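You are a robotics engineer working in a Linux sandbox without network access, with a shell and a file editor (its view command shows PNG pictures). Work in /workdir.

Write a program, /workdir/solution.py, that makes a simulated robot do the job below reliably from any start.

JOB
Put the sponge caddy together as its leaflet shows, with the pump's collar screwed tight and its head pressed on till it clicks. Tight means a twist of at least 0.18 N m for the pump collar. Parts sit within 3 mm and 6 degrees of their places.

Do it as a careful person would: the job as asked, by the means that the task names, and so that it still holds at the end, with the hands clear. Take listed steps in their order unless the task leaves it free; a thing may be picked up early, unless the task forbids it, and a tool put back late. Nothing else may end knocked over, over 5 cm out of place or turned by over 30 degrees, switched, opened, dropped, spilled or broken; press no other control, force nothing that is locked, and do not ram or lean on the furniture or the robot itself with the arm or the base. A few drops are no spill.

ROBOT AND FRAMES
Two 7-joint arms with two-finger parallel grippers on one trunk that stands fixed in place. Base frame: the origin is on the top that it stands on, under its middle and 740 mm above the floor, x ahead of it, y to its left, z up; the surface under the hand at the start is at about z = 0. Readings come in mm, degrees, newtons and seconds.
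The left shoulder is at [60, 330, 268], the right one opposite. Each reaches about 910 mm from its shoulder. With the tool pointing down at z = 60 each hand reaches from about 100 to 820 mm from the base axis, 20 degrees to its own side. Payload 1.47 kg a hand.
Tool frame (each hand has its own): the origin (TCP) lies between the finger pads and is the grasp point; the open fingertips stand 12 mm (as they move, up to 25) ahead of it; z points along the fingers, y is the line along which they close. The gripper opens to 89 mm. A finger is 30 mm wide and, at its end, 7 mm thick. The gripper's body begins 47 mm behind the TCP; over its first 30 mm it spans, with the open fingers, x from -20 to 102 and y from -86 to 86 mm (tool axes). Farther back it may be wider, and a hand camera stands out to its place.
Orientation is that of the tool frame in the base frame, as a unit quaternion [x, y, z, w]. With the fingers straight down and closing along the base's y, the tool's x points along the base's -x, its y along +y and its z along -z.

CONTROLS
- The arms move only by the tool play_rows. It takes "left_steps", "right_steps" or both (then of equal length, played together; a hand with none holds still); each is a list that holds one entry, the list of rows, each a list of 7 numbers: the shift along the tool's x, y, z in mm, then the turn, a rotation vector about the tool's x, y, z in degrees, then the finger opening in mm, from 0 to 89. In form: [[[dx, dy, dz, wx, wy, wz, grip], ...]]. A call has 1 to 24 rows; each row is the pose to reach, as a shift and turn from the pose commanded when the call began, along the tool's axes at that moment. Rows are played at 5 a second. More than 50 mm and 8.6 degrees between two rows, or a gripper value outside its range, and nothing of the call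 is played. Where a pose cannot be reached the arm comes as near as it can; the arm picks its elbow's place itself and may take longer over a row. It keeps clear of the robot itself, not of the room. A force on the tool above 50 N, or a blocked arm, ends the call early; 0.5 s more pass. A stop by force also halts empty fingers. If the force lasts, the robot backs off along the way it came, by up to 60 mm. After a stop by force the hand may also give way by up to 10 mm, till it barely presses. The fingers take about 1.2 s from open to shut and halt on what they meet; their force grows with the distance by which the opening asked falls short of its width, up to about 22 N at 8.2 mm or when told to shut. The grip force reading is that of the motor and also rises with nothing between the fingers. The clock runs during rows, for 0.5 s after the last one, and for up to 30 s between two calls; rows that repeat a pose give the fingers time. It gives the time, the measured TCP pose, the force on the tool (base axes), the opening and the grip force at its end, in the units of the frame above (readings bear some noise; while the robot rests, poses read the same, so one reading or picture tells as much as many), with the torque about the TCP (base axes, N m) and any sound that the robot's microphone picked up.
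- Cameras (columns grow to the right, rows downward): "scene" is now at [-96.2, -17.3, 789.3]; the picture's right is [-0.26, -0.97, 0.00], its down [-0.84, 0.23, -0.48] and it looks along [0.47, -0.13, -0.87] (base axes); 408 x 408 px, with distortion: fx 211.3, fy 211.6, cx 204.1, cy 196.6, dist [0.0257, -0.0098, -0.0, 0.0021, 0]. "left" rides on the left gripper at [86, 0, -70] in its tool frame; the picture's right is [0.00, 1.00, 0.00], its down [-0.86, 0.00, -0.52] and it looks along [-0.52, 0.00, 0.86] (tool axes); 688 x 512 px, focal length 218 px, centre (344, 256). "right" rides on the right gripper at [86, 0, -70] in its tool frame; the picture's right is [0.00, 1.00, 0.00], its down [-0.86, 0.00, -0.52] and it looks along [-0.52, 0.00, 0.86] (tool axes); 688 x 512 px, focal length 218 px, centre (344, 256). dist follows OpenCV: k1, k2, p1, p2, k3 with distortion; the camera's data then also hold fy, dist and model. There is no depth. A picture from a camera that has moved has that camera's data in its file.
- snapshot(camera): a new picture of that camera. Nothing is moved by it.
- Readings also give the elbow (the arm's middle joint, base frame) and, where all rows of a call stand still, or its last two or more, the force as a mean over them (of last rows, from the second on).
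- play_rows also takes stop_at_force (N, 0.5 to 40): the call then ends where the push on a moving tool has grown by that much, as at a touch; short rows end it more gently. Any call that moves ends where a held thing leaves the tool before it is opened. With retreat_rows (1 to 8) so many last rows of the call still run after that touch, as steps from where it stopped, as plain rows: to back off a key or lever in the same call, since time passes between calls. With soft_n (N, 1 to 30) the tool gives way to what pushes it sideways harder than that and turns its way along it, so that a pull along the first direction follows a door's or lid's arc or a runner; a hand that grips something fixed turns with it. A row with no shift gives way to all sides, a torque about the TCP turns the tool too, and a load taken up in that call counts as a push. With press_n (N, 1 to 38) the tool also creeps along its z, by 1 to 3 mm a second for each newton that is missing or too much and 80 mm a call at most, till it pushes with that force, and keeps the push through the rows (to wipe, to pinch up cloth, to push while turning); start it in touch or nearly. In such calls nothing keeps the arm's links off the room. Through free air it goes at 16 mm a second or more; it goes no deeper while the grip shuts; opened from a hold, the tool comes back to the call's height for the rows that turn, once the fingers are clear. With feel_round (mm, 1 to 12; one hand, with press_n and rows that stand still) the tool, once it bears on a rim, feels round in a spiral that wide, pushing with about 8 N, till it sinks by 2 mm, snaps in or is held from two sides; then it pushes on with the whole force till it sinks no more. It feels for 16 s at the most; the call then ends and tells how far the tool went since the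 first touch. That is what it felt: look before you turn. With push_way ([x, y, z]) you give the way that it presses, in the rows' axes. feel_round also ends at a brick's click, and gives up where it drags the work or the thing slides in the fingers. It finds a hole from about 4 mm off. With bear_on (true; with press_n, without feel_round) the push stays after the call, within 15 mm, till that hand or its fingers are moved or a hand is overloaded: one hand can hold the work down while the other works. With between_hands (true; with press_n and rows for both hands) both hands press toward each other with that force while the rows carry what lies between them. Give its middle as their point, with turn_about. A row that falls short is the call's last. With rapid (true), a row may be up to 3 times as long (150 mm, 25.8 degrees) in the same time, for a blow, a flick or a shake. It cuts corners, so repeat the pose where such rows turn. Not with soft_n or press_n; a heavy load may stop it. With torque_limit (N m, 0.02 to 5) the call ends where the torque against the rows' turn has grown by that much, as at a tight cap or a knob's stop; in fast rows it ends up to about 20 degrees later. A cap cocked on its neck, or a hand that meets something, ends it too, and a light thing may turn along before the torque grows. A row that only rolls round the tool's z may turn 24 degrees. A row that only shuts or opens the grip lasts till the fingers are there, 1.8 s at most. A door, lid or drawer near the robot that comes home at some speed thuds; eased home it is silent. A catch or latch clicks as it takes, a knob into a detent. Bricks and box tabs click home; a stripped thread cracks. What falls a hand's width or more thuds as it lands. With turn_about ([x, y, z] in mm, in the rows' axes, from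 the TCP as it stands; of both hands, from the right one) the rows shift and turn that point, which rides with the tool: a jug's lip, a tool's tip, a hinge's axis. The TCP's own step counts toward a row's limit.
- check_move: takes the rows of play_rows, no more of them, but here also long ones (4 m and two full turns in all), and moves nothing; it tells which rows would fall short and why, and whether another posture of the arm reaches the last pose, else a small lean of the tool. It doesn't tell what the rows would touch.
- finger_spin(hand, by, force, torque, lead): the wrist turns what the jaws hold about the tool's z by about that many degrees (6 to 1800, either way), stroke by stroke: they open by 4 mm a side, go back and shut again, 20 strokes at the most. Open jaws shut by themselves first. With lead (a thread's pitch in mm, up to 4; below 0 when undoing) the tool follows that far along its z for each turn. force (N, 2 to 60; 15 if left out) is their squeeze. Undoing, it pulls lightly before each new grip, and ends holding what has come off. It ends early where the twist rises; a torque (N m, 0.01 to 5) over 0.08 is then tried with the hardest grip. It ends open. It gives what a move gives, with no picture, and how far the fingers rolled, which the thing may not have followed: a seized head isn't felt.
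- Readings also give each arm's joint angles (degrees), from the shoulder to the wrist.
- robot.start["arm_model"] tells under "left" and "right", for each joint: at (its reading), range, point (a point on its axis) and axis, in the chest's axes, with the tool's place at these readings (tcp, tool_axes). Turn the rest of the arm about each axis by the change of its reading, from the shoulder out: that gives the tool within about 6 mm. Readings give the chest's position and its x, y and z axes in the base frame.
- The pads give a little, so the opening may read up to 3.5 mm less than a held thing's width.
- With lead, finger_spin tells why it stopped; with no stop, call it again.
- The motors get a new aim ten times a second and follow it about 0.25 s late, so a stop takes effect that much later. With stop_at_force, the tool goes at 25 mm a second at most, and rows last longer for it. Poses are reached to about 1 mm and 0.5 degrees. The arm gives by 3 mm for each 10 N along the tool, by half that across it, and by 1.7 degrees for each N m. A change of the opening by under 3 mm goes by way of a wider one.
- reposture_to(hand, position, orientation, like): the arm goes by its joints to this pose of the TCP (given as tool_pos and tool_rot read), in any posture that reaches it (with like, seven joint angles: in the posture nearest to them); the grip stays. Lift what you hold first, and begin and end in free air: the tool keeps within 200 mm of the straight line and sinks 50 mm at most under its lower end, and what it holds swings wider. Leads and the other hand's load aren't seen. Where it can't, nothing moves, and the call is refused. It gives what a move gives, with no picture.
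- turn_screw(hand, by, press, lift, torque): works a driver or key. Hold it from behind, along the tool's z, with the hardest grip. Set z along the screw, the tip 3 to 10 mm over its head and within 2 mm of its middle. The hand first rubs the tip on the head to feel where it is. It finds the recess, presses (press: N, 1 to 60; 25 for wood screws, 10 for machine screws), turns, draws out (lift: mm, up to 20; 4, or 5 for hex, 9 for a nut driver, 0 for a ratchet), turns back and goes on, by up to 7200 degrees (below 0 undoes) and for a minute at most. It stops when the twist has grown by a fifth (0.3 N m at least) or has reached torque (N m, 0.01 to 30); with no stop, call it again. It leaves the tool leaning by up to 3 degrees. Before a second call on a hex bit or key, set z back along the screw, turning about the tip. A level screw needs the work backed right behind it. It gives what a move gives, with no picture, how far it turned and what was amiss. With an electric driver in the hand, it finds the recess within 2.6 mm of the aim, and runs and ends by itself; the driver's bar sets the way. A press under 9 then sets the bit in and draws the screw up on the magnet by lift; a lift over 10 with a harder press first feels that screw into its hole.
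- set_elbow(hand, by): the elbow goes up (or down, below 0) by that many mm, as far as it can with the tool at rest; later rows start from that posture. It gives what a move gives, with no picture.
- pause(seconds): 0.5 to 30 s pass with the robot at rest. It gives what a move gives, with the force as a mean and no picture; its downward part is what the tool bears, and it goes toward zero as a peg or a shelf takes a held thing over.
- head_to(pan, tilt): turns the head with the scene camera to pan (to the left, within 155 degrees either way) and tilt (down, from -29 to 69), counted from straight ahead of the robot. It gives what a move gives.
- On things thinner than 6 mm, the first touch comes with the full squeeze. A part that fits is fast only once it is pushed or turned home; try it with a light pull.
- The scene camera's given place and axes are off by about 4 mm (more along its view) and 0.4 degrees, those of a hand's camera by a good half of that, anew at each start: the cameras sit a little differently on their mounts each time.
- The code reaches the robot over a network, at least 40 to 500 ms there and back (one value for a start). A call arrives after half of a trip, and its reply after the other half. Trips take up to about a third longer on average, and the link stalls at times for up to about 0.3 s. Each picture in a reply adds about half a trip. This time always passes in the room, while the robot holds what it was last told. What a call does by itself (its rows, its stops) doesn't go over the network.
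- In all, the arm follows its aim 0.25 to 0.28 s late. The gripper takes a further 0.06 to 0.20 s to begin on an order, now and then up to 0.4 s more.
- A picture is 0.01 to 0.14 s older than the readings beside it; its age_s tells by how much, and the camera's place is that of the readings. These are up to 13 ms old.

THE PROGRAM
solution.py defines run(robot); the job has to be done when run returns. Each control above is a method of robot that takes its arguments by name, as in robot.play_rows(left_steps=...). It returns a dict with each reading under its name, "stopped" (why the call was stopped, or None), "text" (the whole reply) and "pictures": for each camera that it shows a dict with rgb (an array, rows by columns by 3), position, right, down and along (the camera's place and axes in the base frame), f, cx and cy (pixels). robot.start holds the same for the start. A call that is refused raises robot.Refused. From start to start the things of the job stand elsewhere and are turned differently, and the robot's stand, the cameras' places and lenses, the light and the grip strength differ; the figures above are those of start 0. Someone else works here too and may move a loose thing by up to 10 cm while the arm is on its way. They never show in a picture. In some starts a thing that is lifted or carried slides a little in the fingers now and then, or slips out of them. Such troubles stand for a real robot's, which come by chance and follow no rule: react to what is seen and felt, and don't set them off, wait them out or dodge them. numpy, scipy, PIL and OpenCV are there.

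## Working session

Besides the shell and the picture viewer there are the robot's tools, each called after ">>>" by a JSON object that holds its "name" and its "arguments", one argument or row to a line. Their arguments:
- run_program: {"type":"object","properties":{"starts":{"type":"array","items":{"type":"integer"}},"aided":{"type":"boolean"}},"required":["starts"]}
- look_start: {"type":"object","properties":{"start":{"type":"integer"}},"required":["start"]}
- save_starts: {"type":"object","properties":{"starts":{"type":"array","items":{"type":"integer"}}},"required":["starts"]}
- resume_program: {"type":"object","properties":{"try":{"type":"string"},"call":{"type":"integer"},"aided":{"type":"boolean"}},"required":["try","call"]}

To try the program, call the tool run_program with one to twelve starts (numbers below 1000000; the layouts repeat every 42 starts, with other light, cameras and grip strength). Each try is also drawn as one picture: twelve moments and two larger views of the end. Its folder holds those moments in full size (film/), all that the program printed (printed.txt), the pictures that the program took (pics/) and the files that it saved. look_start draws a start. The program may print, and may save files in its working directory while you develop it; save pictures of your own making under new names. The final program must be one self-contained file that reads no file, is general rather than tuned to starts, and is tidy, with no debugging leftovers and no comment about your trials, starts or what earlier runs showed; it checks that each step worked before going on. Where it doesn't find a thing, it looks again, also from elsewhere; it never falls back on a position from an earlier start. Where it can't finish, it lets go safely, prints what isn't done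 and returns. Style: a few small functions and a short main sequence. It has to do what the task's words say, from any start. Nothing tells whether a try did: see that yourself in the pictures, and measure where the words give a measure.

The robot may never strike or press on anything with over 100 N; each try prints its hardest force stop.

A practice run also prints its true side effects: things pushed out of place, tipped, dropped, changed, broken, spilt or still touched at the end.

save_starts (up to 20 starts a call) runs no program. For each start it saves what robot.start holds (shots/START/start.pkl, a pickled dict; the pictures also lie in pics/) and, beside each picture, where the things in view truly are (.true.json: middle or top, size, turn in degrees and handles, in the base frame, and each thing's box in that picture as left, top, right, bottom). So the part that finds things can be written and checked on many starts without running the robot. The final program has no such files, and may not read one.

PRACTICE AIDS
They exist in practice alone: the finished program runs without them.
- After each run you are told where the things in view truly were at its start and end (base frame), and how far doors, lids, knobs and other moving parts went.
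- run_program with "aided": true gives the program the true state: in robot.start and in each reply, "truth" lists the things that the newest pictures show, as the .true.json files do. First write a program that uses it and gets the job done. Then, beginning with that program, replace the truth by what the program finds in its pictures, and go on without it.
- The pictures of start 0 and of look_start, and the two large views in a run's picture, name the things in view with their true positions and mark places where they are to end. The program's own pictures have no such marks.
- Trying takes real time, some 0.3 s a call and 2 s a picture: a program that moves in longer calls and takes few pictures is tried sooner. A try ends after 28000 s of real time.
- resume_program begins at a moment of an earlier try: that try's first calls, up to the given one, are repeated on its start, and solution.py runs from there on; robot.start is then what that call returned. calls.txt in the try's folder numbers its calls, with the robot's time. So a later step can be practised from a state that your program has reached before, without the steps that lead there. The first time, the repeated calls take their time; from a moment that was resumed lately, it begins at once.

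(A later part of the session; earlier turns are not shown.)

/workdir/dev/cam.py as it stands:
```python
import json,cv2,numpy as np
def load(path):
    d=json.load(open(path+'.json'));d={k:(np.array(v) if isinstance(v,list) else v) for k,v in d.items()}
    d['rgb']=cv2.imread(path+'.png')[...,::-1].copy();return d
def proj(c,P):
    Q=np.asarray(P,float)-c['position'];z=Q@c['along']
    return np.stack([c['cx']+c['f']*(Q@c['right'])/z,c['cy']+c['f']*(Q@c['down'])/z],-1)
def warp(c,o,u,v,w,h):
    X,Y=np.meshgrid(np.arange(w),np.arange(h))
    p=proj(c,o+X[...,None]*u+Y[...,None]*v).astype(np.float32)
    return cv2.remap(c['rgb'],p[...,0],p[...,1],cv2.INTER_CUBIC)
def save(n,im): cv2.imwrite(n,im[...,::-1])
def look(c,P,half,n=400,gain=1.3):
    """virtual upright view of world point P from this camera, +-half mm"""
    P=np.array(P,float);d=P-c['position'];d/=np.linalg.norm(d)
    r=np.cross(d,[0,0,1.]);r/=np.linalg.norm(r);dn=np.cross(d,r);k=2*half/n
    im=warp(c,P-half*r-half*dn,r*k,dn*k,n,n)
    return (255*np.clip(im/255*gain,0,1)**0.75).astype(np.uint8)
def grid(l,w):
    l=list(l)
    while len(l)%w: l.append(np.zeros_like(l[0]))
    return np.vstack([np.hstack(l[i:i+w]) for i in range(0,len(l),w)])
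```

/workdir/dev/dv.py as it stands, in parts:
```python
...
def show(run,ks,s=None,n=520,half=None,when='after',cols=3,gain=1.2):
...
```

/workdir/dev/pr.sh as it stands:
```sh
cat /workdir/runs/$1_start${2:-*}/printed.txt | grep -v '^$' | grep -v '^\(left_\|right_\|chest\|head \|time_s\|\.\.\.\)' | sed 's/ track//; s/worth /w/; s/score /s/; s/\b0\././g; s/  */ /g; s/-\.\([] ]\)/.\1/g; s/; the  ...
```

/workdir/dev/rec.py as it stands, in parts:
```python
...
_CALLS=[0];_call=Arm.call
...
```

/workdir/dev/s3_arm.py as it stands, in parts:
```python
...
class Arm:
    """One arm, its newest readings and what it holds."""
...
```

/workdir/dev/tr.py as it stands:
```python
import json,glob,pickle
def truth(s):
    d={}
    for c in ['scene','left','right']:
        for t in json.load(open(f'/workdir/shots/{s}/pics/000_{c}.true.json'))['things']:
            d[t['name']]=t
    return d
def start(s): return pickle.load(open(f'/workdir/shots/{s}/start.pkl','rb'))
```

```bash
cd /workdir; bash dev/pr.sh 029 103 150 | sed -n '/===== collar/,/===== pot/p'; echo ------; bash dev/pr.sh 029 101 170 | grep -v '^\[[0-9]\]search\|^\[1[0-2]\]search'
```

```text
===== collar
checkpoint 7 call 175
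plan collar left grip .0 cost .4 (0, [27, 20, 0, 129, 0, 31, 100], 0) (0, [55, 23, 0, 102, 0, 55, -2], 0)
[60] collar w1.00 [.56 .47] s0.64 [-.4 .7 . ] [ . . .] 
gripped collar 34.9 [ . . -.5]
[61] base w0.73 [.52 .41 .29] s0.57 [ .1 . . ] [. . .] 
[62] pump w0.69 [.53 .37] s0.41 [ .3 -.4 . ] [ . . .] 
[63] collar w0.78 [.7] s0.70 [-.8 -.1 -.4] [ .1 -.2 . ] 
[64] base w0.70 [.52 .32 .34] s0.55 [ . .1 . ] [. . .] 
[65] pump w0.42 [.52 .39 .29] s0.53 [-.1 . . ] [. . .] 
[66] collar w0.80 [.71] s0.70 [-.2 . -.2] [ . -.1 . ] 
[67] base w0.67 [.5 .33 .3 ] s0.55 [-.1 . . ] [. . .] 
[68] pump w0.36 [.52 .4 .38] s0.54 [ .3 -.1 . ] [ . . .] 
[69] collar w0.75 [.76] s0.65 [ .2 -.1 . ] [. .2 . ] 
insert collar [. .1 .7] [-.1 .4 1.1] True 
[70] base w0.72 [.54 .37] s0.60 [-.1 -.1 . ] [. . .] 
[71] pump w0.47 [.37 .41 .38] s0.51 [-.9 1.4 . ] [ . . .] 
[72] collar w0.72 [.64] s0.64 [-.2 .1 .6] [.1 . . ] 
checkpoint 8 call 195
screw 2.6 right [ 8. -1. . 158. 93. 50. 29.] [ 55. 23. . 102. . 55. 118.] 0
[73] flask w0.55 [.38 .43 .33] s0.67 [ .4 3.7 -.8] [-3.5 1.3 . ] 
[74] collar w0.75 [.27 .43 .37] s0.53 [ -3.4 -11.8 -.1] [ .6 .1 . ] 
screw 2.6 right [ 13. -2. . 157. 92. 45. 33.] [ 55. 23. . 103. . 55. 118.] 0
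[75] flask w0.39 [.51 .35 .39] s0.68 [ . -.6 -.1] [ .2 -.4 . ] 
[76] collar w0.67 [.51 .43 .45] s0.55 [ .6 1. -.1] [-.1 .1 . ] 
 stop the torque grew by the amount asked
 stroke .11 [ 2.1 1.7 -.9] 22 [1.2 2. .7] 34.2 
 stop the torque grew by the amount asked
 stroke .09 [ 1.5 1.9 -1.2] 22 [2.4 2.5 .2] 34.5 
 stop the torque grew by the amount asked
 stroke .24 [ 1.1 2.4 -.6] 22 [1.5 3. .8] 34.4 
 stop the torque grew by the amount asked
 stroke .2 [ .9 1.8 -1. ] 23 [2.2 2.5 .1] 34.6 
 stop the torque grew by the amount asked
 stroke .17 [ .4 1.8 -1.2] 22 [1.5 2.1 1.8] 34.3 
 stop the torque grew by the amount asked
 stroke .17 [ .9 2.3 -.5] 26 [1.5 .9 .9] 34.3 
 stop the torque grew by the amount asked
 stroke .72 [ 1.6 3.4 -1.2] 37 [ .6 -.3 .1] 34.2 
[77] base w0.53 [.4 .44 .41] s0.59 [ .5 -1.6 . ] [ . . -1.1] 
[78] pump w0.69 [.37 .45 .41] s0.62 [-4.5 -9.8 . ] [-.1 -.4 . ] 
[79] collar w0.64 [.52 .38 .45] s0.72 [-.3 .3 .6] [.1 . . ] 
===== head
checkpoint 9 call 267
plan head right grip .0 cost 3.2 (0, [67, 14, 0, 138, 0, 28, 126], 16384) (3, [33, -13, 0, 139, -3, 56, 33], 0)
set aside brush
plan brush table right grip .0 cost .3 (0, [61, 17, 0, 123, 0, 40, 3], 0) (0, [45, 7, 0, 137, 0, 36, 0], 0)
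[80] brush w1.00 [.62] s0.71 [ .2 -1.1 . ] [. . .] 
gripped brush 31.3 [ .4 .2 -.1]
[81] brush w0.84 [.48 .37 .33] s0.53 [ .3 .1 -.1] [. .3 . ] 
[82] brush w0.84 [.46 .3 .22] s0.53 [. .1 -.2] [-.1 -.1 . ] 
insert brush [-.9 .2 .2] [-.1 . .3] True 
[83] brush w1.00 [.5 .4 .37] s0.62 [-.9 .3 . ] [. . .] 
plan head right grip .0 cost .7 (0, [67, 14, 0, 138, 0, 28, 126], 0) (3, [33, -13, 0, 139, -3, 56, 33], 0)
[84] head w1.00 [.5 .45 .22] s0.42 [ .6 -.7 . ] [ . . -.7] 
gripped head 26.9 [-.1 . 1. ]
[85] base w0.41 [.59] s0.70 [ .5 -1. . ] [ . . .] 
[86] pump w0.56 [.35 .31 .27] s0.44 [ .3 -.6 . ] [ . . .] 
[87] head w0.84 [.49 .46 .44] s0.58 [. .4 .1] [-.1 -.3 -.4] 
[88] base w0.38 [.6] s0.59 [-.1 . . ] [ . . .1] 
[89] pump w0.42 [.26 .3 .28] s0.49 [-2.4 -.9 . ] [ .1 .4 . ] 
[90] head w0.80 [.51 .46 .45] s0.60 [. -.1 .1] [ .1 -.2 -.2] 
insert head [4.2 1.6 1.5] [-.8 . 1.8] True snap
[91] base w0.67 [.54 .43] s0.71 [ .1 -.2 . ] [ . . -.1] 
[92] head w1.00 [.47 .42 .4 ] s0.48 [ .7 -.1 . ] [. . .2] 
===== pot
------
calibrated .51 [[.63, 1.03, .32, -.29, -.28, -.0], [-.35, .11, -.01, .17, -.12, -.0]]
calibrated .53 [[.67, 1.08, .28, -.29, -.29, .02], [-.23, .16, -.06, .18, -.14, -.0]]
calibrated .53 [[.69, 1.07, .27, -.29, -.29, .04], [-.17, .18, -.06, .18, -.15, -.01]]
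checkpoint 1 call 54
site [ 398. -235.] -90.0 [1.2 .4 .4 .1 .2 .1 .2 .5 .3 .3]
site [ 398. -235.] -90.0 [.6 .2 . .2 . .2 .3 .3 .2 . ]
===== pan
checkpoint 2 call 54
plan pan table right grip 2.5 cost 7.6 (15, [5, -8, -35, 171, -63, 1, 50], 0) (15, [14, -25, -35, 175, -49, 39, 144], 0)
[13] pan w0.98 [.56 .44] s0.54 [ .1 .3 . ] [ . . .] 
the fingers met something at the pan; trying again
plan pan table right grip 2.5 cost 7.6 (15, [5, -8, -35, 171, -63, 1, 50], 0) (15, [14, -25, -35, 175, -49, 39, 144], 0)
[14] pan w0.98 [.56 .3 ] s0.52 [.4 . . ] [. . .] 
the fingers met something at the pan; trying again
plan pan table right grip 2.5 cost 7.8 (15, [5, -7, -35, 171, -63, 1, 50], 0) (15, [14, -25, -35, 175, -49, 39, 144], 0)
[15] pan w0.97 [.59] s0.52 [.3 .2 . ] [. . -.1] 
the fingers met something at the pan; trying again
plan pan table right grip 2.5 cost 9.3 (15, [5, -7, -35, 171, -63, 1, 51], 0) (15, [14, -25, -35, 175, -49, 39, 144], 0)
[16] pan w0.98 [.57 .36] s0.51 [ .2 -.4 . ] [ . . -.6] 
the fingers met something at the pan; trying again
plan pan table right grip 2.5 cost 8.0 (15, [5, -7, -35, 171, -63, 1, -128], 0) (15, [14, -25, -35, 175, -49, 39, -36], 0)
[17] pan w0.94 [.64] s0.63 [ .1 -.2 . ] [. . .] 
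the fingers met something at the pan; trying again
plan pan table right grip 2.5 cost 9.2 (15, [5, -7, -35, 171, -63, 1, 52], 0) (15, [14, -25, -35, 175, -49, 39, 144], 0)
[18] pan w0.98 [.58] s0.54 [ .1 .3 . ] [ . . .] 
the fingers met something at the pan; trying again
plan pan table right grip 2.5 cost 7.6 (15, [5, -7, -35, 171, -63, 1, -128], 0) (15, [14, -25, -35, 175, -49, 39, -36], 0)
[19] pan w0.94 [.61] s0.62 [-1.7 .6 . ] [. . .9] 
the fingers met something at the pan; trying again
plan pan table right grip 2.5 cost 9.2 (15, [4, -8, -35, 171, -63, 1, -129], 0) (15, [14, -25, -35, 175, -49, 39, -36], 0)
[20] pan w0.94 [.65] s0.63 [-.5 -.4 . ] [. . .] 
NOT DONE the fingers met something at the pan
```

```bash
cd /workdir; for s in 100 102; do bash dev/pr.sh 029 $s 150 | grep -v '^\[' | grep -v 'checkpoint\|calibrated'; echo; done
```

```text
site [ 405. -181.] -102.0 [1. .4 1. .1 .1 .1 .2 .3 .2 .4]
site [ 405. -181.] -102.0 [1.3 .5 . .2 . .5 .3 .2 .1 . ]
===== pan
plan pan left grip 1.1 cost 4.7 (15, [73, 41, 0, 95, 17, 33, -52], 0) (15, [64, 29, 0, 115, -24, 30, 73], 16384)
set aside brush
plan brush table left grip .0 cost .2 (0, [66, 23, 0, 114, 0, 43, -5], 0) (0, [38, 31, 0, 101, 0, 48, -7], 0)
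gripped brush 31.2 [.8 .5 . ]
insert brush [. . .1] [-.1 -.2 -.1] True 
plan pan left grip .0 cost 2.3 (0, [52, 56, 35, 76, -34, 58, -19], 0) (0, [61, 33, 0, 105, 0, 42, 50], 0)
gripped pan 14.0 [-.1 -1. -1.1]
insert pan [ .8 .3 -.2] [ .3 -2.7 -.7] True 
===== grid
plan grid right grip .0 cost 1.3 (0, [-20, -2, 0, 159, 0, 23, -109], 0) (0, [23, 1, 0, 148, 0, 31, -145], 0)
gripped grid 11.7 [ .2 -.2 -.1]
the grid slipped out of the fingers; trying again
plan grid right grip .0 cost 1.3 (1, [23, -2, 0, 146, 2, 37, -147], 0) (0, [23, 1, 0, 148, 0, 31, -145], 0)
the grid is no longer where it was; trying again
set aside grid
plan grid table left grip 6.0 cost 7.4 (22, [59, 54, 0, 74, 21, 35, -49], 0) (22, [75, 38, 0, 105, 19, 17, -33], 0)
the grid could not be taken to its seat from where it lay; trying again
set aside grid
plan grid table left grip 6.0 cost 7.4 (22, [60, 55, 0, 73, 19, 35, -45], 0) (22, [72, 40, 0, 98, 32, 31, -74], 0)
gripped grid 70.2 [.3 .4 . ]
stopped before entry [ .9 -1.3 12.2] [.3 .6 1.4]
stopped before entry [ .6 -.4 12.7] [.6 .1 .2]
insert grid [-1.3 .8 -4.7] [-.9 1.1 3.7] False 
the grid did not stay where it was set down; trying again
plan grid left grip .0 cost 1.5 (0, [72, 39, 0, 95, 0, 46, 102], 0) (0, [56, 39, 0, 90, 0, 51, -135], 0)
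gripped grid 12.4 [ .9 -.4 .4]
the grid slipped out of the fingers; trying again
plan grid left grip .0 cost .9 (0, [72, 39, 0, 96, 0, 46, -79], 0) (0, [56, 39, 0, 90, 0, 51, -135], 0)
gripped grid 12.0 [ .8 .3 -.8]
insert grid [.6 .6 .2] [ .3 1.2 -.1] True 
===== divider
plan divider right grip .6 cost 1.6 (0, [-14, 16, 0, 126, 0, 38, 17], 0) (0, [20, -6, 0, 149, 0, 37, -148], 0)
gripped divider 4.2 [ . -.2 .1]
insert divider [-.5 -.2 6.1] [.5 .7 . ] True 
felt [ .4 -1.1 6. ] [.6 1. 3.4] None
insert divider [-.6 -.3 6.2] [-.5 .7 1.2] True 
felt [-6.3 -1.7 5.8] [-.6 1. 7.2] None
insert divider [-.3 -.1 5.9] [ 2.5 -1.1 .5] True 
===== flask
plan flask right grip .0 cost .4 (0, [60, 5, 0, 138, 0, 37, -4], 0) (0, [32, 4, 0, 137, 0, 39, 0], 0)
gripped flask 51.3 [.2 .5 .4]
insert flask [ .3 1.5 26.1] [-.8 -.5 .3] True 
felt [-.1 .3 .1] [ . -.6 -.1] stopped in r
insert flask [.3 .1 .1] [.1 .5 .4] True 
===== pump
plan pump right grip .0 cost .3 (0, [43, 22, 0, 105, 0, 53, 1], 0) (0, [32, -3, 0, 134, 0, 49, 0], 0)
gripped pump 15.4 [ . -.5 .2]
insert pump [ .2 -1.5 .2] [-.1 -.6 .1] True 
===== collar
plan collar right grip .0 cost .5 (0, [35, 55, 0, 68, 0, 57, -78], 0) (0, [32, -2, 0, 134, 0, 47, 0], 0)
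gripped collar 35.7 [ .1 .6 -1.2]
insert collar [.6 1. 5.8] [-.3 -.2 1. ] True 
screw 1.6 left [ 65. 26. . 120. -86. 49. -42.] [ 32. -1. . 135. . 47. 30.] 0
 stroke .0 [.1 .3 .7] 36 [-1.1 -1.2 2.5] 34.7 
 stroke .01 [ .3 -.1 .9] 36 [-1.6 -2.6 2.8] 35.2 
 stroke .02 [.2 .2 .4] 36 [ .2 -.4 2.1] 35.3 
 stroke -.01 [.4 .5 1.2] 36 [-2.6 .4 1.3] 34.7 
 stroke .06 [ .4 -.5 1.2] 36 [-1.4 -3.4 -.1] 35.5 
 stroke .03 [.5 .5 .7] 36 [-2.1 -.2 4.1] 34.8 
 stroke -.02 [-.2 .4 1.5] 36 [.6 1.1 .8] 35.8 
 stroke .05 [ .6 .2 -.4] 36 [-2.3 -2. 3.7] 35.1 
 stroke .03 [-.6 -.9 2.5] 36 [ .1 -2.4 -2.6] 34.8 
 stroke .1 [.4 .6 .2] 36 [.1 .4 3.1] 35.3 
 stop the torque grew by the amount asked
 stroke .32 [ .4 -.2 -.1] -27 [-1. -.1 2.9] 34.5 
===== head
plan head left grip .0 cost .6 (0, [72, 11, 0, 143, 0, 26, -34], 0) (0, [50, 21, 0, 99, 0, 61, 128], 0)
gripped head 26.9 [. . .3]
insert head [ 3.2 -2.1 .7] [-2. 2.5 19.1] False snap
===== pot
plan pot left grip .0 cost .5 (0, [19, 17, 0, 128, 0, 35, -15], 0) (0, [62, 52, 0, 67, 0, 60, -56], 0)
gripped pot 51.8 [ .6 .3 -.2]
insert pot [-.5 .4 -.6] [.5 .7 1.7] True 
===== brush
plan brush left grip .0 cost .4 (0, [38, 31, 0, 101, 0, 48, -7], 0) (0, [61, 50, 0, 66, 0, 63, 4], 0)
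gripped brush 31.3 [.1 . .1]
insert brush [ .3 . -.8] [ . -.5 -.4] True 
===== rail
plan rail right grip .0 cost 1.1 (29, [12, 32, 0, 85, 7, 91, -77], 0) (30, [12, 15, 0, 110, 12, 83, -70], 0)
the fingers met something at the rail; trying again
plan rail right grip .0 cost 1.1 (29, [12, 32, 0, 85, 7, 92, -77], 0) (30, [12, 15, 0, 110, 12, 83, -70], 0)
gripped rail 13.5 [ .3 .3 -.6]
insert rail [.8 .3 .1] [-.2 -.1 -.2] True 

site [ 351. -124.] -103.0 [.6 .4 1. .1 .1 .1 .2 .2 .1 .4]
site [ 351. -124.] -103.0 [.4 .4 . .2 . .3 .3 .3 .1 . ]
===== pan
plan pan left grip .0 cost 1.1 (0, [73, 63, 0, 53, 0, 64, -67], 0) (0, [63, 21, 0, 124, 0, 34, 50], 0)
the fingers met something at the pan; trying again
plan pan left grip .0 cost 1.7 (0, [73, 63, 0, 53, 0, 64, -67], 0) (0, [63, 21, 0, 124, 0, 34, 50], 0)
gripped pan 14.0 [-.4 .3 -.4]
insert pan [ 1.1 .2 . ] [ .3 -.2 -.4] True 
===== grid
plan grid right grip .0 cost 1.1 (0, [-6, -4, 0, 161, 0, 23, -8], 0) (0, [35, -2, 0, 152, 0, 30, -131], 0)
gripped grid 11.9 [.2 . . ]
insert grid [ .1 -.7 .4] [-.9 .4 .2] True 
===== divider
plan divider right grip .6 cost 1.3 (1, [-4, 5, 0, 142, -2, 33, -5], 0) (0, [33, -10, 0, 154, 0, 36, -133], 0)
the fingers met something at the divider; trying again
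plan divider right grip .6 cost 1.9 (1, [-4, 5, 0, 142, -2, 33, -4], 0) (0, [33, -10, 0, 154, 0, 36, -133], 0)
gripped divider 4.0 [-.8 . .1]
insert divider [ 1.7 -.4 .6] [-.5 -.4 .8] True 
===== flask
plan flask right grip .0 cost .3 (0, [54, 35, 0, 92, 0, 52, 3], 0) (0, [43, 4, 0, 138, 0, 39, -4], 0)
gripped flask 51.7 [-1.2 1. .1]
insert flask [-.1 .5 -.1] [ .2 -.7 .1] True 
===== pump
plan pump right grip .0 cost .3 (1, [42, 23, 0, 104, 0, 53, -4], 0) (0, [43, -3, 0, 134, 0, 49, -4], 0)
gripped pump 16.0 [ .5 -.6 -.1]
insert pump [ .8 -.9 . ] [-.5 -.4 .5] True 
===== collar
plan collar right grip .0 cost .3 (0, [62, 17, 0, 134, 0, 29, -3], 0) (0, [42, -2, 0, 135, 0, 47, -4], 0)
gripped collar 35.6 [-.4 -.3 -.3]
insert collar [ .9 . 6.5] [.5 .5 .3] True 
felt [ .4 -1.5 . ] [-.6 3.1 5.3] None
insert collar [-.3 -.5 .1] [-1.2 1.7 .3] True 
screw 1.7 left [ 68. 16. . 136. -89. 50. -36.] [ 42. -2. . 135. . 47. 41.] 0
 stroke .07 [.9 1.4 .6] 36 [ 1.4 -2.5 2.7] 35.6 
 stroke .03 [-.1 -.3 .1] 36 [ 1. -4. 4.3] 34.5 
 stroke .01 [.1 1.5 1.6] 36 [ 2.7 -3.4 -.3] 35.6 
 stroke .03 [.1 .6 1.5] 36 [ 2.8 -4.5 . ] 35.3 
 stroke .03 [ .3 .7 -.3] 36 [ 1.6 -3.6 3.4] 34.3 
 stroke -.01 [-.8 -.2 1.3] 36 [ 2.6 -6.5 7.1] 35.7 
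 stroke .09 [-.4 .5 2.1] 36 [ 5.2 -4.1 2.1] 35.5 
 stroke .05 [-.6 .5 1. ] 36 [ 5. -5.9 2.8] 35.1 
 stroke .09 [-.7 .1 1.9] 36 [ 4.5 -4.9 -.5] 35.2 
 stroke .09 [.4 . .3] 36 [ 2.1 -7. 4.6] 34.7 
 stop the torque grew by the amount asked
 stroke .21 [-1.8 .1 2. ] 16 [.1 .6 1. ] 35.1 
 stop the torque grew by the amount asked
 stroke .2 [ 1. -.2 .4] -16 [ .4 -.7 2.7] 35.2 
 stroke .01 [-1.2 .5 .5] 36 [-.7 2.6 -.2] 34.8 
 stroke .01 [-.8 -.2 2.1] 36 [-3.1 -2. 1.9] 35.0 
 stroke .09 [.3 .4 .7] 36 [-1. -4.1 1. ] 34.6 
 stop the torque grew by the amount asked
 stroke .25 [1.1 .1 .4] -11 [ . -1.4 2.2] 35.3 
screw 1.7 left [ 67. 16. . 135. -89. 50. -36.] [ 42. -1. . 135. . 47. 41.] 0
 stop the torque grew by the amount asked
 stroke .44 [.8 1.6 .5] -13 [-2.2 -.6 .5] 35.0 
===== head
plan head left grip .0 cost 3.2 (0, [74, 26, 0, 119, 0, 35, -92], 16384) (0, [51, 6, 0, 118, 0, 55, 127], 0)
set aside brush
plan brush table left grip .0 cost .3 (0, [76, 31, 0, 100, 0, 48, -5], 0) (0, [63, 4, 0, 141, 0, 35, 3], 0)
gripped brush 31.2 [-.5 -.1 .1]
insert brush [-.3 -.7 .2] [-.2 .2 .4] True 
plan head left grip .0 cost .7 (0, [74, 26, 0, 119, 0, 35, -92], 0) (0, [51, 6, 0, 118, 0, 55, 127], 0)
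gripped head 26.8 [-.6 -.8 .9]
insert head [ 2.2 -2.1 1.7] [-1. .3 2.3] True snap
===== pot
plan pot left grip .0 cost .5 (0, [67, -3, 0, 155, 0, 28, 0], 0) (0, [63, 36, 0, 95, 0, 49, -56], 0)
gripped pot 51.7 [ .2 -.7 .1]
insert pot [-.6 .3 .6] [.7 1.1 .5] True 
===== brush
plan brush left grip .0 cost .3 (0, [63, 4, 0, 141, 0, 35, 3], 0) (0, [63, 34, 0, 95, 0, 52, 5], 0)
gripped brush 31.4 [ .3 -1.2 -.2]
insert brush [ 1. -1. -.7] [ .5 -.1 1. ] True 
===== rail
plan rail right grip .0 cost 1.1 (29, [18, 24, 0, 98, 9, 87, -75], 0) (30, [20, 9, 0, 118, 16, 79, -63], 0)
gripped rail 13.9 [ .5 -.1 -.9]
insert rail [-.6 .2 -.5] [ .7 -1.1 .9] True 
```

View /workdir/runs/029_start103/film.png

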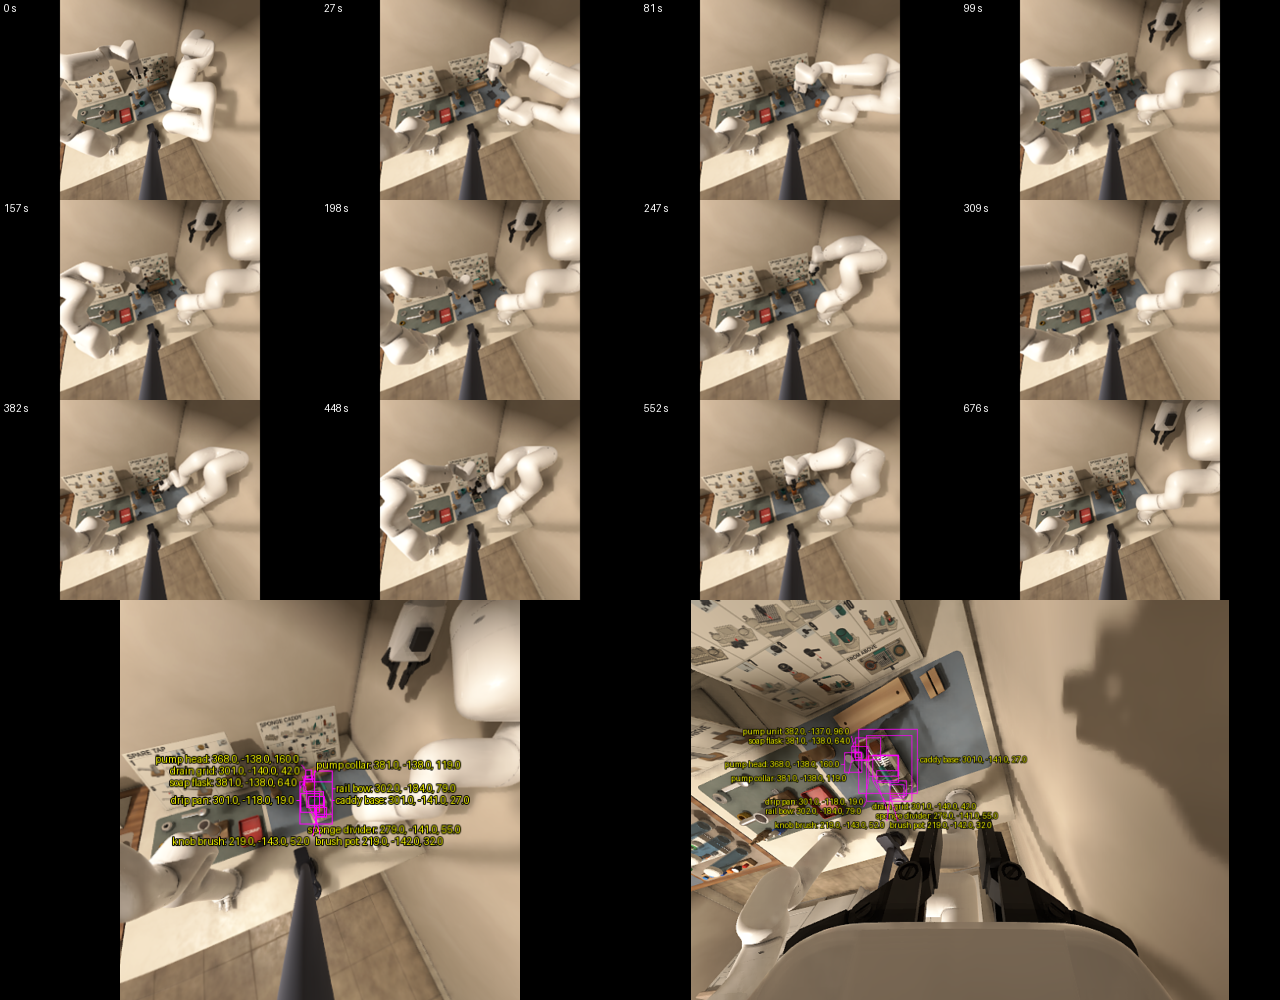

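```bash
cd /workdir; sed -n '56,72p' runs/029_start101/calls.txt | cut -c1-260; echo; sed -n '196,232p' runs/029_start103/calls.txt | cut -c1-220; cat dev/dv.py | head -80
```

```text
56 163.5 s reposture_to
57 164.9 s play_rows
58 167.7 s reposture_to
59 170.0 s play_rows
60 170.4 s snapshot
61 172.3 s play_rows
62 174.9 s play_rows
63 176.8 s play_rows
64 182.6 s play_rows
65 183.0 s snapshot
66 184.8 s play_rows
67 186.8 s play_rows
68 188.5 s play_rows
69 193.2 s reposture_to
70 194.8 s play_rows
71 195.2 s snapshot
72 197.0 s play_rows

196 374.3 s reposture_to
197 375.6 s play_rows
198 378.0 s reposture_to
199 379.2 s play_rows
200 380.8 s play_rows
201 380.9 s snapshot
202 382.5 s play_rows
203 385.1 s play_rows
204 387.0 s play_rows
205 388.4 s play_rows
206 389.8 s play_rows
207 393.1 s reposture_to
208 394.3 s play_rows
209 395.6 s play_rows
210 395.6 s snapshot
211 397.2 s play_rows
212 399.2 s play_rows
213 403.2 s reposture_to
214 404.4 s play_rows
215 405.4 s reposture_to
216 406.7 s play_rows
217 406.8 s snapshot
218 408.3 s play_rows
219 410.7 s play_rows
220 412.7 s play_rows
221 415.9 s reposture_to
222 417.1 s play_rows
223 417.2 s snapshot
224 418.8 s play_rows
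225 421.2 s play_rows
226 423.2 s play_rows
227 424.9 s play_rows
228 427.3 s play_rows
229 428.8 s play_rows
230 430.0 s play_rows
231 432.6 s play_rows
232 434.3 s play_rows
"""dev: load modules into one namespace + helpers"""
import json,glob,pickle,sys,time,os
for f in sorted(glob.glob('/workdir/dev/s[0-9]_*.py')): exec(compile(open(f).read(),f,'exec'))
np.set_printoptions(precision=2,suppress=True,linewidth=170)
from cam import load,save,grid as mosaic
import tr
_c={}
def cams(s):
    st=tr.start(s)
    return {h:Camera(st['pictures'][h],pose(st[h+'_tool_pos'],rot=Rotation.from_quat(st[h+'_tool_rot']).as_matrix())) for h in('left','right')}
def getview(run,name,cm,opening=89):
    v=View(load(glob.glob(f'/workdir/runs/{run:03d}_*')[0]+'/pics/'+name),cm[name.split('_')[1]],opening);v.name=name;return v
NAMES={'base':'caddy base','pan':'drip pan','grid':'drain grid','divider':'sponge divider','flask':'soap flask','pump':'pump unit','collar':'pump collar','head':'pump head','pot':'brush pot','brush':'knob brush','rail':'rail bow','rail block':'long drilled block','divider block':'slotted block','pump stand':'turned pump stand'}
def shape_of(n): return globals()[n.upper().replace(' ','_')]
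def true_poses(s):
    t=tr.truth(s%42);out={}
    for n,m in NAMES.items():
        if m in t:
            x=t[m];f=pose(x['centre'],x['yaw'])@pose(-shape_of(n).middle);f[2,3]=x['foot_top_z'][0];out[n]=f
    return out
class T_:
    def __init__(s,shape,pose): s.shape,s.pose=shape,pose
def edges_of(sh,f,v,others=()):
    P,W=sh.edges(apply(inv(f),v.eye)[0]);P,W=apply(f,P),W@f[:3,:3].T;ok=v.shows(P,v.cover([T_(*o) for o in others]));return P[ok],W[ok]
def overlay(v,items,centre,half,n=480,others=(),gain=1.2):
    c=v.project(np.array(centre,float))[0];r=half*v.focal/((np.array(centre)-v.eye)@v.frame[:3,2]);k=n/(2*r)
    M=np.array([[k,0,n/2-k*c[0]],[0,k,n/2-k*c[1]]])
    im=cv2.warpAffine(v.rgb,M,(n,n),flags=cv2.INTER_CUBIC);im=(255*np.clip(im/255*gain,0,1)**0.7).astype(np.uint8)
    for sh,f in items:
        P,N=edges_of(sh,f,v,others)
        for p in (v.project(P)-c)*k+n/2: cv2.circle(im,(int(p[0]*8),int(p[1]*8)),8,(255,0,255),-1,cv2.LINE_AA,3)
    return im[::-1,::-1].copy()
def room(s):
    t=tr.truth(s%42);s%=42
    if s==37: return pose((262,-5,0),45)
    tray={0:(205,250),3:(205,250),5:(205,100),27:(305,250),35:(255,250)}.get(s) or t['scrap tray']['centre'][:2]
    return pose((tray[0]+85,tray[1]-395,0))
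def run_dir(run,s): return glob.glob(f'/workdir/runs/{run:03d}_start{s}')[0]
def run_start(run,s):
    d=run_dir(run,s);st=tr.start(s if os.path.exists(f'/workdir/shots/{s}') else s%42)
    return st
def survey_views(run,s,count=8):
    d=run_dir(run,s);cm=cams(s)
    fs=[f[:-4] for f in sorted(glob.glob(d+'/pics/*.png')) if '000_' not in f and 'scene' not in f][:count]
    return cm,[View(load(f),cm[f.split('_')[-1]],89) for f in fs]
class A_:
    def __init__(s,st,name,cam): s.name,s.camera,s.chain,s.load=name,cam,Chain(st,name),None
def offline_scene(run,s):
    cm,views=survey_views(run,s);st=tr.start(s)
    things=make_things();sc=Scene([A_(st,h,cm[h]) for h in cm],list(things.values()),room(s))
    return sc,things,views
def err(th,T):
    f=th.shape.twin(th.pose,T);return np.append((f-T)[:3,3],yaw_of(inv(T)@f)).round(1)

def rdir(run,s=None): return sorted(glob.glob(f'/workdir/runs/{run:03d}_start{"*" if s is None else s}'))[0]
def loadview(d,n,errors):
    r=pickle.load(open(f'{d}/v{n:03d}.pkl','rb'));c=Camera.__new__(Camera);c.mount,c.table_shade,c.error=r['mount'],r['shade'],errors[r['hand']].copy()
    F=r['stated'];v=View(dict(position=F[:3,3],right=F[:3,0],down=F[:3,1],along=F[:3,2],f=r['focal'],cx=r['centre'][0]+.5,cy=r['centre'][1]+.5,rgb=cv2.imdecode(r['rgb'],1)),c,r['opening']);v.hand=r['hand'];v.number=n
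    return v
def event(run,k,s=None,when='after'):
    """-> entry, scene (with state), things, views"""
    d=rdir(run,s);e=pickle.load(open(f'{d}/e{k:03d}.pkl','rb'));st=e[when];s=int(d.split('start')[-1])
    views=[loadview(d,n,st['errors']) for n in e['views']];cm=cams(s%42)
    for v in views: cm[v.hand]=v.camera
    for v in views: v.camera=cm[v.hand]
    for h in cm: cm[h].error=st['errors'][h].copy()
    things=make_things();sc=Scene([A_(tr.start(s%42),h,cm[h]) for h in cm],list(things.values()),st['mat'])
    for n,(p,f) in st['poses'].items():
        if n in things: things[n].pose,things[n].fitted=p,f
    return e,sc,things,views
def show(run,ks,s=None,n=520,half=None,when='after',cols=3,gain=1.2):
    ims=[]
    for k in ks:
        e,sc,th,vs=event(run,k,s,when);t=th[e['thing']]
        im=overlay(vs[-1],[(t.shape,t.pose)],t.middle,half or norm(t.shape.size)*0.62,n,[(o.shape,o.pose) for o in sc.known([t])],gain)
        cv2.putText(im,f"{k} {t.name}",(5,20),0,0.6,(255,255,0),2);ims.append(im)
    while len(ims)%cols: ims.append(ims[0]*0)
    cv2.imwrite('/workdir/dev/a.png',np.vstack([np.hstack(ims[i:i+cols]) for i in range(0,len(ims),cols)])[...,::-1])
```

```bash
cd /workdir; ls runs/029_start103 | grep -v '^[ev][0-9]' ; cd dev; python3 -c "
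from dv import *
show(29,[73,74,75,76,78,79],103,n=430)"
```

```text
calls.txt
film
film.png
pics
printed.txt
solution.py
start.pkl
step1.pkl
step10.pkl
step11.pkl
step12.pkl
step2.pkl
step3.pkl
step4.pkl
step5.pkl
step6.pkl
step7.pkl
step8.pkl
step9.pkl
```

View /workdir/dev/a.png

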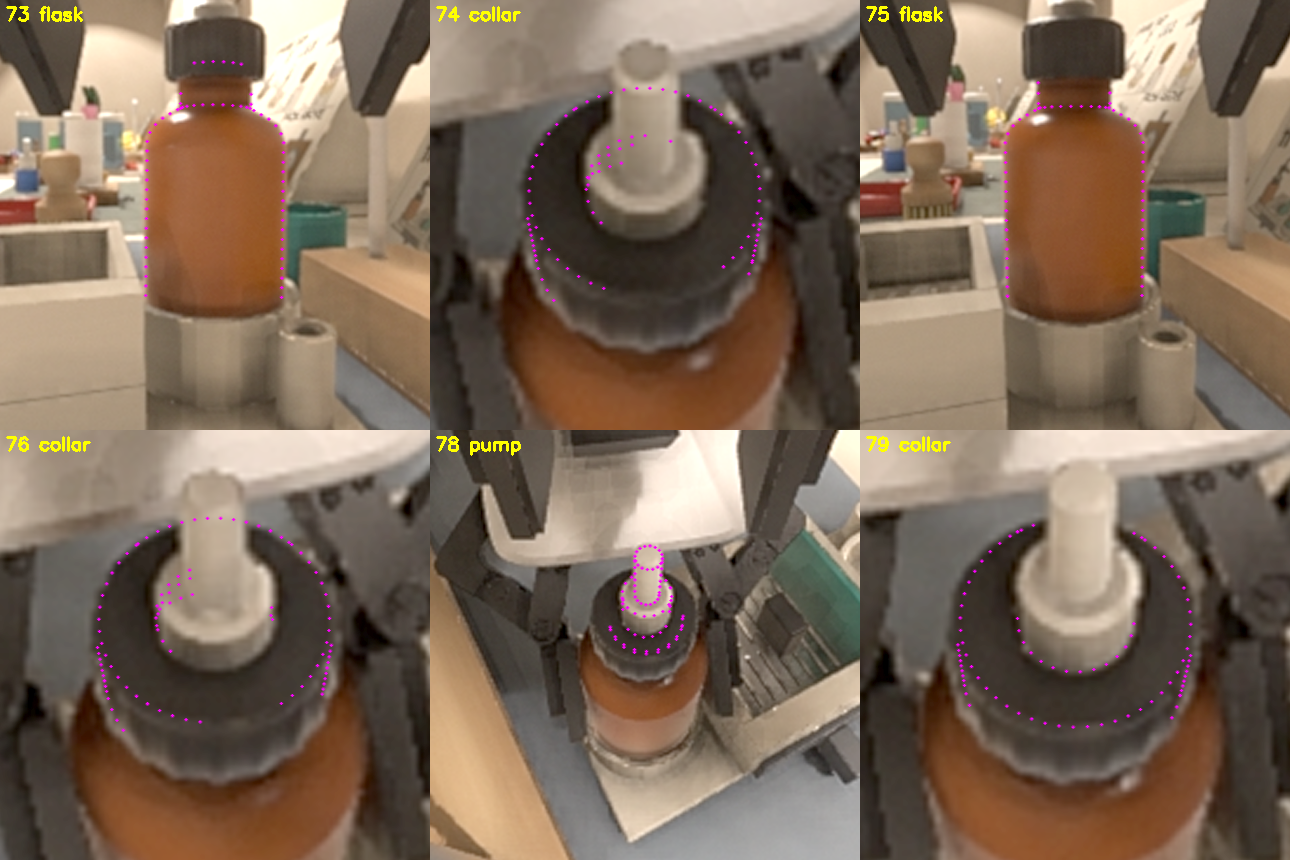

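```bash
cd /workdir/dev; cat off.py | head -120; python3 -c "
from dv import *
show(29,[13,17,19],101,n=430,half=130)"; cat s1_shapes.py | sed -n '/^PAN/,/^GRID/p'; grep -n "FLAT\|RAISED" s2_vision.py
```

```text
"""whole job on the kinematic stand-in with perfect sight"""
import os
os.environ['OMP_NUM_THREADS']=os.environ['OPENBLAS_NUM_THREADS']='1'
import dv
from fake import *
import io,contextlib,traceback
class F2(Fake):
    want=30
    def play_rows(s,**kw):
        r=super().play_rows(**kw)
        for h in s.w:
            if s.w[h]==0: s.w[h]=s.held.setdefault(h,s.want)
            elif h+'_steps' in kw: s.held.pop(h,None)
        r=s.reply()
        if 'torque_limit' in kw: 
            for h in s.w: r[h+'_wrist_torque']=np.array([0,0,0.4])
        r['heard']='snap'
        return r
    def pause(s,**k): return s.reply()
Scene.track=lambda *a,**k: True
Arm.picture=lambda s: None
_take=Fitter.take
def take(self,thing,plan): self.left.robot.want=plan.grip.width;return _take(self,thing,plan)
Fitter.take=take
def layout(s):
    TP=true_poses(s);M=room(s)
    TP.setdefault('pan',M@pose((-170,-230,0),30))
    for p,(h,z) in HOLDERS.items(): TP.setdefault(h,shifted(TP[p],-z*UP))
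    c=[(t['centre'],t['yaw']) for cam in('scene','left','right') for t in json.load(open(f'/workdir/shots/{s}/pics/000_{cam}.true.json'))['things'] if t['name']=='leaflet' and apply(inv(M),t['centre'])[0,1]<300]
    c=pose((*c[0][0][:2],0),c[0][1]) if c else M@pose((292,0,0),-90)
    TP['leaflet']=c@pose((0,-92,0))@LEAFLET.rests[1];TP['tray']=M@pose((-85,395,0))
    return TP
def stock(self):
    for n,f in layout(self.left.robot.s).items(): self.things[n].pose=f
Cell.take_stock=stock
def one(s,verbose=False):
    f=F2(s);f.s=s;f.held={};buf=io.StringIO();t=time.time();res='ok'
    try:
        with contextlib.redirect_stdout(buf): run(f)
    except Failed as e: res='FAILED '+str(e)
    except Exception: res='CRASH '+' | '.join(l.strip() for l in traceback.format_exc().split('\n') if l.startswith('  File') or 'Error' in l)[-260:]
    L=buf.getvalue().split('\n');open(f'/tmp/off_{s}.txt','w').write(buf.getvalue())
    if verbose: print('\n'.join(l for l in L if l.strip() and not l.startswith(('    settle','gripped','insert'))))
    step='';ev=['SITES%d'%sum(l.startswith('site') for l in L)]+['MOVED']*any(l.startswith('plan base') for l in L)
    for l in L:
        if l.startswith('====='): step=l[6:]
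        elif l.startswith('plan') and ' table ' in l and 'base' not in l: ev.append(f'{step}>{l.split()[1]}')
        elif 'LIMIT' in l: ev.append(step+':LIMIT')
        elif 'trying again' in l: ev.append(step+':'+l[:-14][-28:])
        elif 'not done' in l.lower(): res=l
    costs=[float(l.split('cost ')[1].split()[0]) for l in L if l.startswith('plan')]
    print(s,res,step if res!='ok' else '',f'{time.time()-t:.0f}s',f.n,'maxcost',max(costs,default=0),' '.join(ev[:12]),flush=True)
if __name__=='__main__':
    v='-v' in sys.argv
    for s in [int(a) for a in sys.argv[1:] if a!='-v']: one(s,v)
PAN = Shape("slate", [
    Box((-38.1, 38.1), (-28.7, 55), (0.7, 3.2)), Box((-35.1, 35.1), (52.7, 55), (3.2, 12.7)),
    *[Box(x, (-28.7, 55), (3.2, 12.7)) for x in ((-38.1, -35.1), (35.1, 38.1))], Box((-37.5, 37.5), (55, 56.5), (2.4, 10.9)),
    Box((-43.8, 43.8), (-32.6, -28.7), (0.7, 20.8)), Box((-6.7, 6.7), (-56, -32.6), (1.2, 18.8))],
    mark=(0, 12, 8), lies=[(0, -0.09, -1)])
GRID = Shape("steel slate", [Box((-42, 42), (-35, 35), (0, 3.7)), Box((-5.2, 5.2), (-11, 11), (3.7, 31.9))], 180,
5:FLAT = np.array([1, 1, 0.01, 0.01, 0.01, 1])  # how a thing that stands on the table can move
6:RAISED = np.array([1, 1, 0.4, 0.6, 0.6, 1])  # and one that stands in or on another
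182:        frame, score = improve(shape, frame[None], looks, scale * FLAT * (*reach, 0, 0, 8), level)
```

View /workdir/dev/a.png

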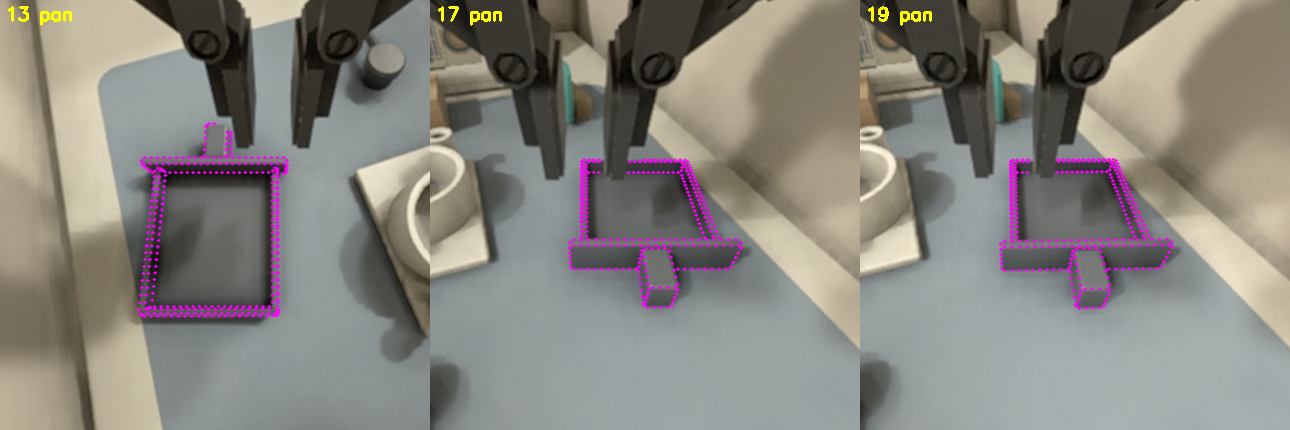

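```bash
cd /workdir/dev; cat >> rec.py <<'EOF'

_call2=Arm.call
def _cl2(self,control,**k):
    try: return _call2(self,control,**k)
    finally:
        o={a:b for a,b in k.items() if a in('stop_at_force','press_n','feel_round','torque_limit')}
        rows=k.get(self.name+'_steps',[[[]]])[0]
        with open('trace.txt','a') as f:
            print(_CALLS[0],self.name[0],control[:4],o or '',len(rows),np.round(rows[-1],1).tolist(),'->',self.tool[:3,3].round(1).tolist(),'F',self.force.tolist(),'T',self.torque.tolist(),'w',self.width,{a:str(b)[:170] for a,b in self.said.items() if b} or '',file=f)
Arm.call=_cl2
EOF
sed -n '1,135p' s1_shapes.py
```

```text
# ---------------------------------------------------------------- shapes

@dataclass
class Box:
    x: tuple
    y: tuple
    z: tuple

    def corners(self):
        return lattice(self.x, self.y, self.z)

    def holds(self, points):
        low, high = np.transpose([self.x, self.y, self.z])
        return np.all((points > low) & (points < high), -1)

    def skin(self, step):
        limits = [self.x, self.y, self.z]
        points = lattice(*[np.linspace(low, high, int(np.ceil((high - low) / step)) + 1) for low, high in limits])
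        return points[~self.holds(points)]

    def creases(self, step):
        limits = [self.x, self.y, self.z]
        for axis, way in enumerate(np.eye(3)):
            along = divide(*limits[axis], step)
            for corner in lattice(*[(0,) if k == axis else limits[k] for k in range(3)]):
                yield corner + along[:, None] * way, np.tile(way, (len(along), 1))

    def contours(self, eye, step):
        return ()


class Turned:
    """A turned body: an outline of (radius, height) pairs round the z axis of its frame."""

    def __init__(self, outline, frame=np.eye(4)):
        self.outline, self.frame = np.array(outline, float), frame

    def corners(self):
        radius, heights = self.outline[:, 0].max(), self.outline[:, 1]
        return apply(self.frame, lattice((-radius, radius), (-radius, radius), (heights.min(), heights.max())))

    def holds(self, points):
        local = apply(inv(self.frame), points)
        radius, height = np.hypot(local[..., 0], local[..., 1]), local[..., 2]
        inside = np.zeros(radius.shape, bool)
        for (r0, z0), (r1, z1) in zip(self.outline, np.roll(self.outline, -1, 0)):
            if z0 != z1:
                inside ^= ((z0 > height) != (z1 > height)) & (radius < r0 + (height - z0) * (r1 - r0) / (z1 - z0))
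        return inside

    def creases(self, step):
        ways = unit(np.roll(self.outline, -1, 0) - self.outline)
        for (radius, height), bend in zip(self.outline, np.sum(ways * np.roll(ways, 1, 0), 1)):
            if radius > 0 and bend < 0.8:
                a = divide(0, 2 * np.pi, min(step / radius, 0.4))
                ring = np.column_stack([radius * np.cos(a), radius * np.sin(a), np.full(len(a), height)])
                yield apply(self.frame, ring), unit(np.cross(UP, ring)) @ self.frame[:3, :3].T

    def contours(self, eye, step):
        """Where the sight lines from the eye graze the outside."""
        eye = apply(inv(self.frame), eye)[0]
        for start, end in zip(self.outline, self.outline[1:]):
            way = unit(end - start)
            if way[1] > 0.1:
                radius, height = (start + divide(0, norm(end - start), step)[:, None] * way).T
                cos = (start[0] + way[0] / way[1] * (eye[2] - start[1])) / max(np.hypot(*eye[:2]), 1e-6)
                for side in (-1, 1) if abs(cos) < 0.97 else ():
                    a = np.arctan2(eye[1], eye[0]) + side * np.arccos(cos)
                    out = np.array([np.cos(a), np.sin(a), 0])
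                    yield (apply(self.frame, radius[:, None] * out + height[:, None] * UP),
                           np.tile(self.frame[:3, :3] @ (way[0] * out + way[1] * UP), (len(radius), 1)))


def joined(pieces):
    pieces = list(pieces) or [(NOWHERE, NOWHERE)]
    return np.vstack([piece[0] for piece in pieces]), np.vstack([piece[1] for piece in pieces])


def rod(start, end, radius):
    way = np.subtract(end, start, dtype=float)
    return Turned([(0, 0), (radius, 0), (radius, norm(way)), (0, norm(way))], pose(start, rot=aligning(way, UP)))


def tube(x, y, inner, outer, z):
    return Turned([(inner, z[0]), (outer, z[0]), (outer, z[1]), (inner, z[1])], pose((x, y, 0)))


class Shape:
    """A rigid thing made of solids. It looks the same after a turn by period about z (0: after any).

    Its first paint is the one at the point mark. When it has fallen over, one of the directions lies is up."""

    def __init__(self, paints, solids, period=360, mark=None, lies=()):
        self.paints, self.solids, self.period, self.lies = tuple(paints.split()), solids, period, lies
        corners = np.vstack([solid.corners() for solid in solids])
        self.low, self.high = corners.min(0), corners.max(0)
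        self.middle, self.size = (self.low + self.high) / 2, self.high - self.low
        self.mark = self.middle if mark is None else np.array(mark, float)
        self.step = np.clip(self.size.max() / 30, 2, 4)
        self.sketched = {}

    def twin(self, frame, like):
        """Of the poses that look the same as this one, the one nearest to like."""
        turn = yaw_of(inv(frame) @ like)
        return frame @ pose(yaw=turn - wrap(turn, self.period) if self.period else turn)

    def twins(self, frame):
        """Poses that look the same as this one; of a round thing on its side, one has a level y axis."""
        first = np.degrees(np.arctan2(frame[2, 1], frame[2, 0])) if not self.period and frame[2, 2] < 0.99 else 0
        return frame @ pose(yaw=first + np.arange(0, 360, self.period or 15))

    def holds(self, points):
        return np.any([solid.holds(points) for solid in self.solids], 0)

    @cached_property
    def cells(self):
        """Which cubic millimetres are filled, with an empty border."""
        cells = np.zeros(np.ceil(self.size).astype(int) + 2, bool)
        for solid in self.solids:
            corners = solid.corners() - self.low + 1
            block = tuple(slice(int(a), int(np.ceil(b))) for a, b in zip(corners.min(0), corners.max(0)))
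            cells[block] |= solid.holds(np.moveaxis(np.mgrid[block], 0, -1) + self.low - 0.499)
        return cells

    @cached_property
    def core(self):
        return ndimage.minimum_filter(self.cells, 3)

    @cached_property
    def filling(self):
        return np.argwhere(self.cells) + self.low - 0.5

    @cached_property
```

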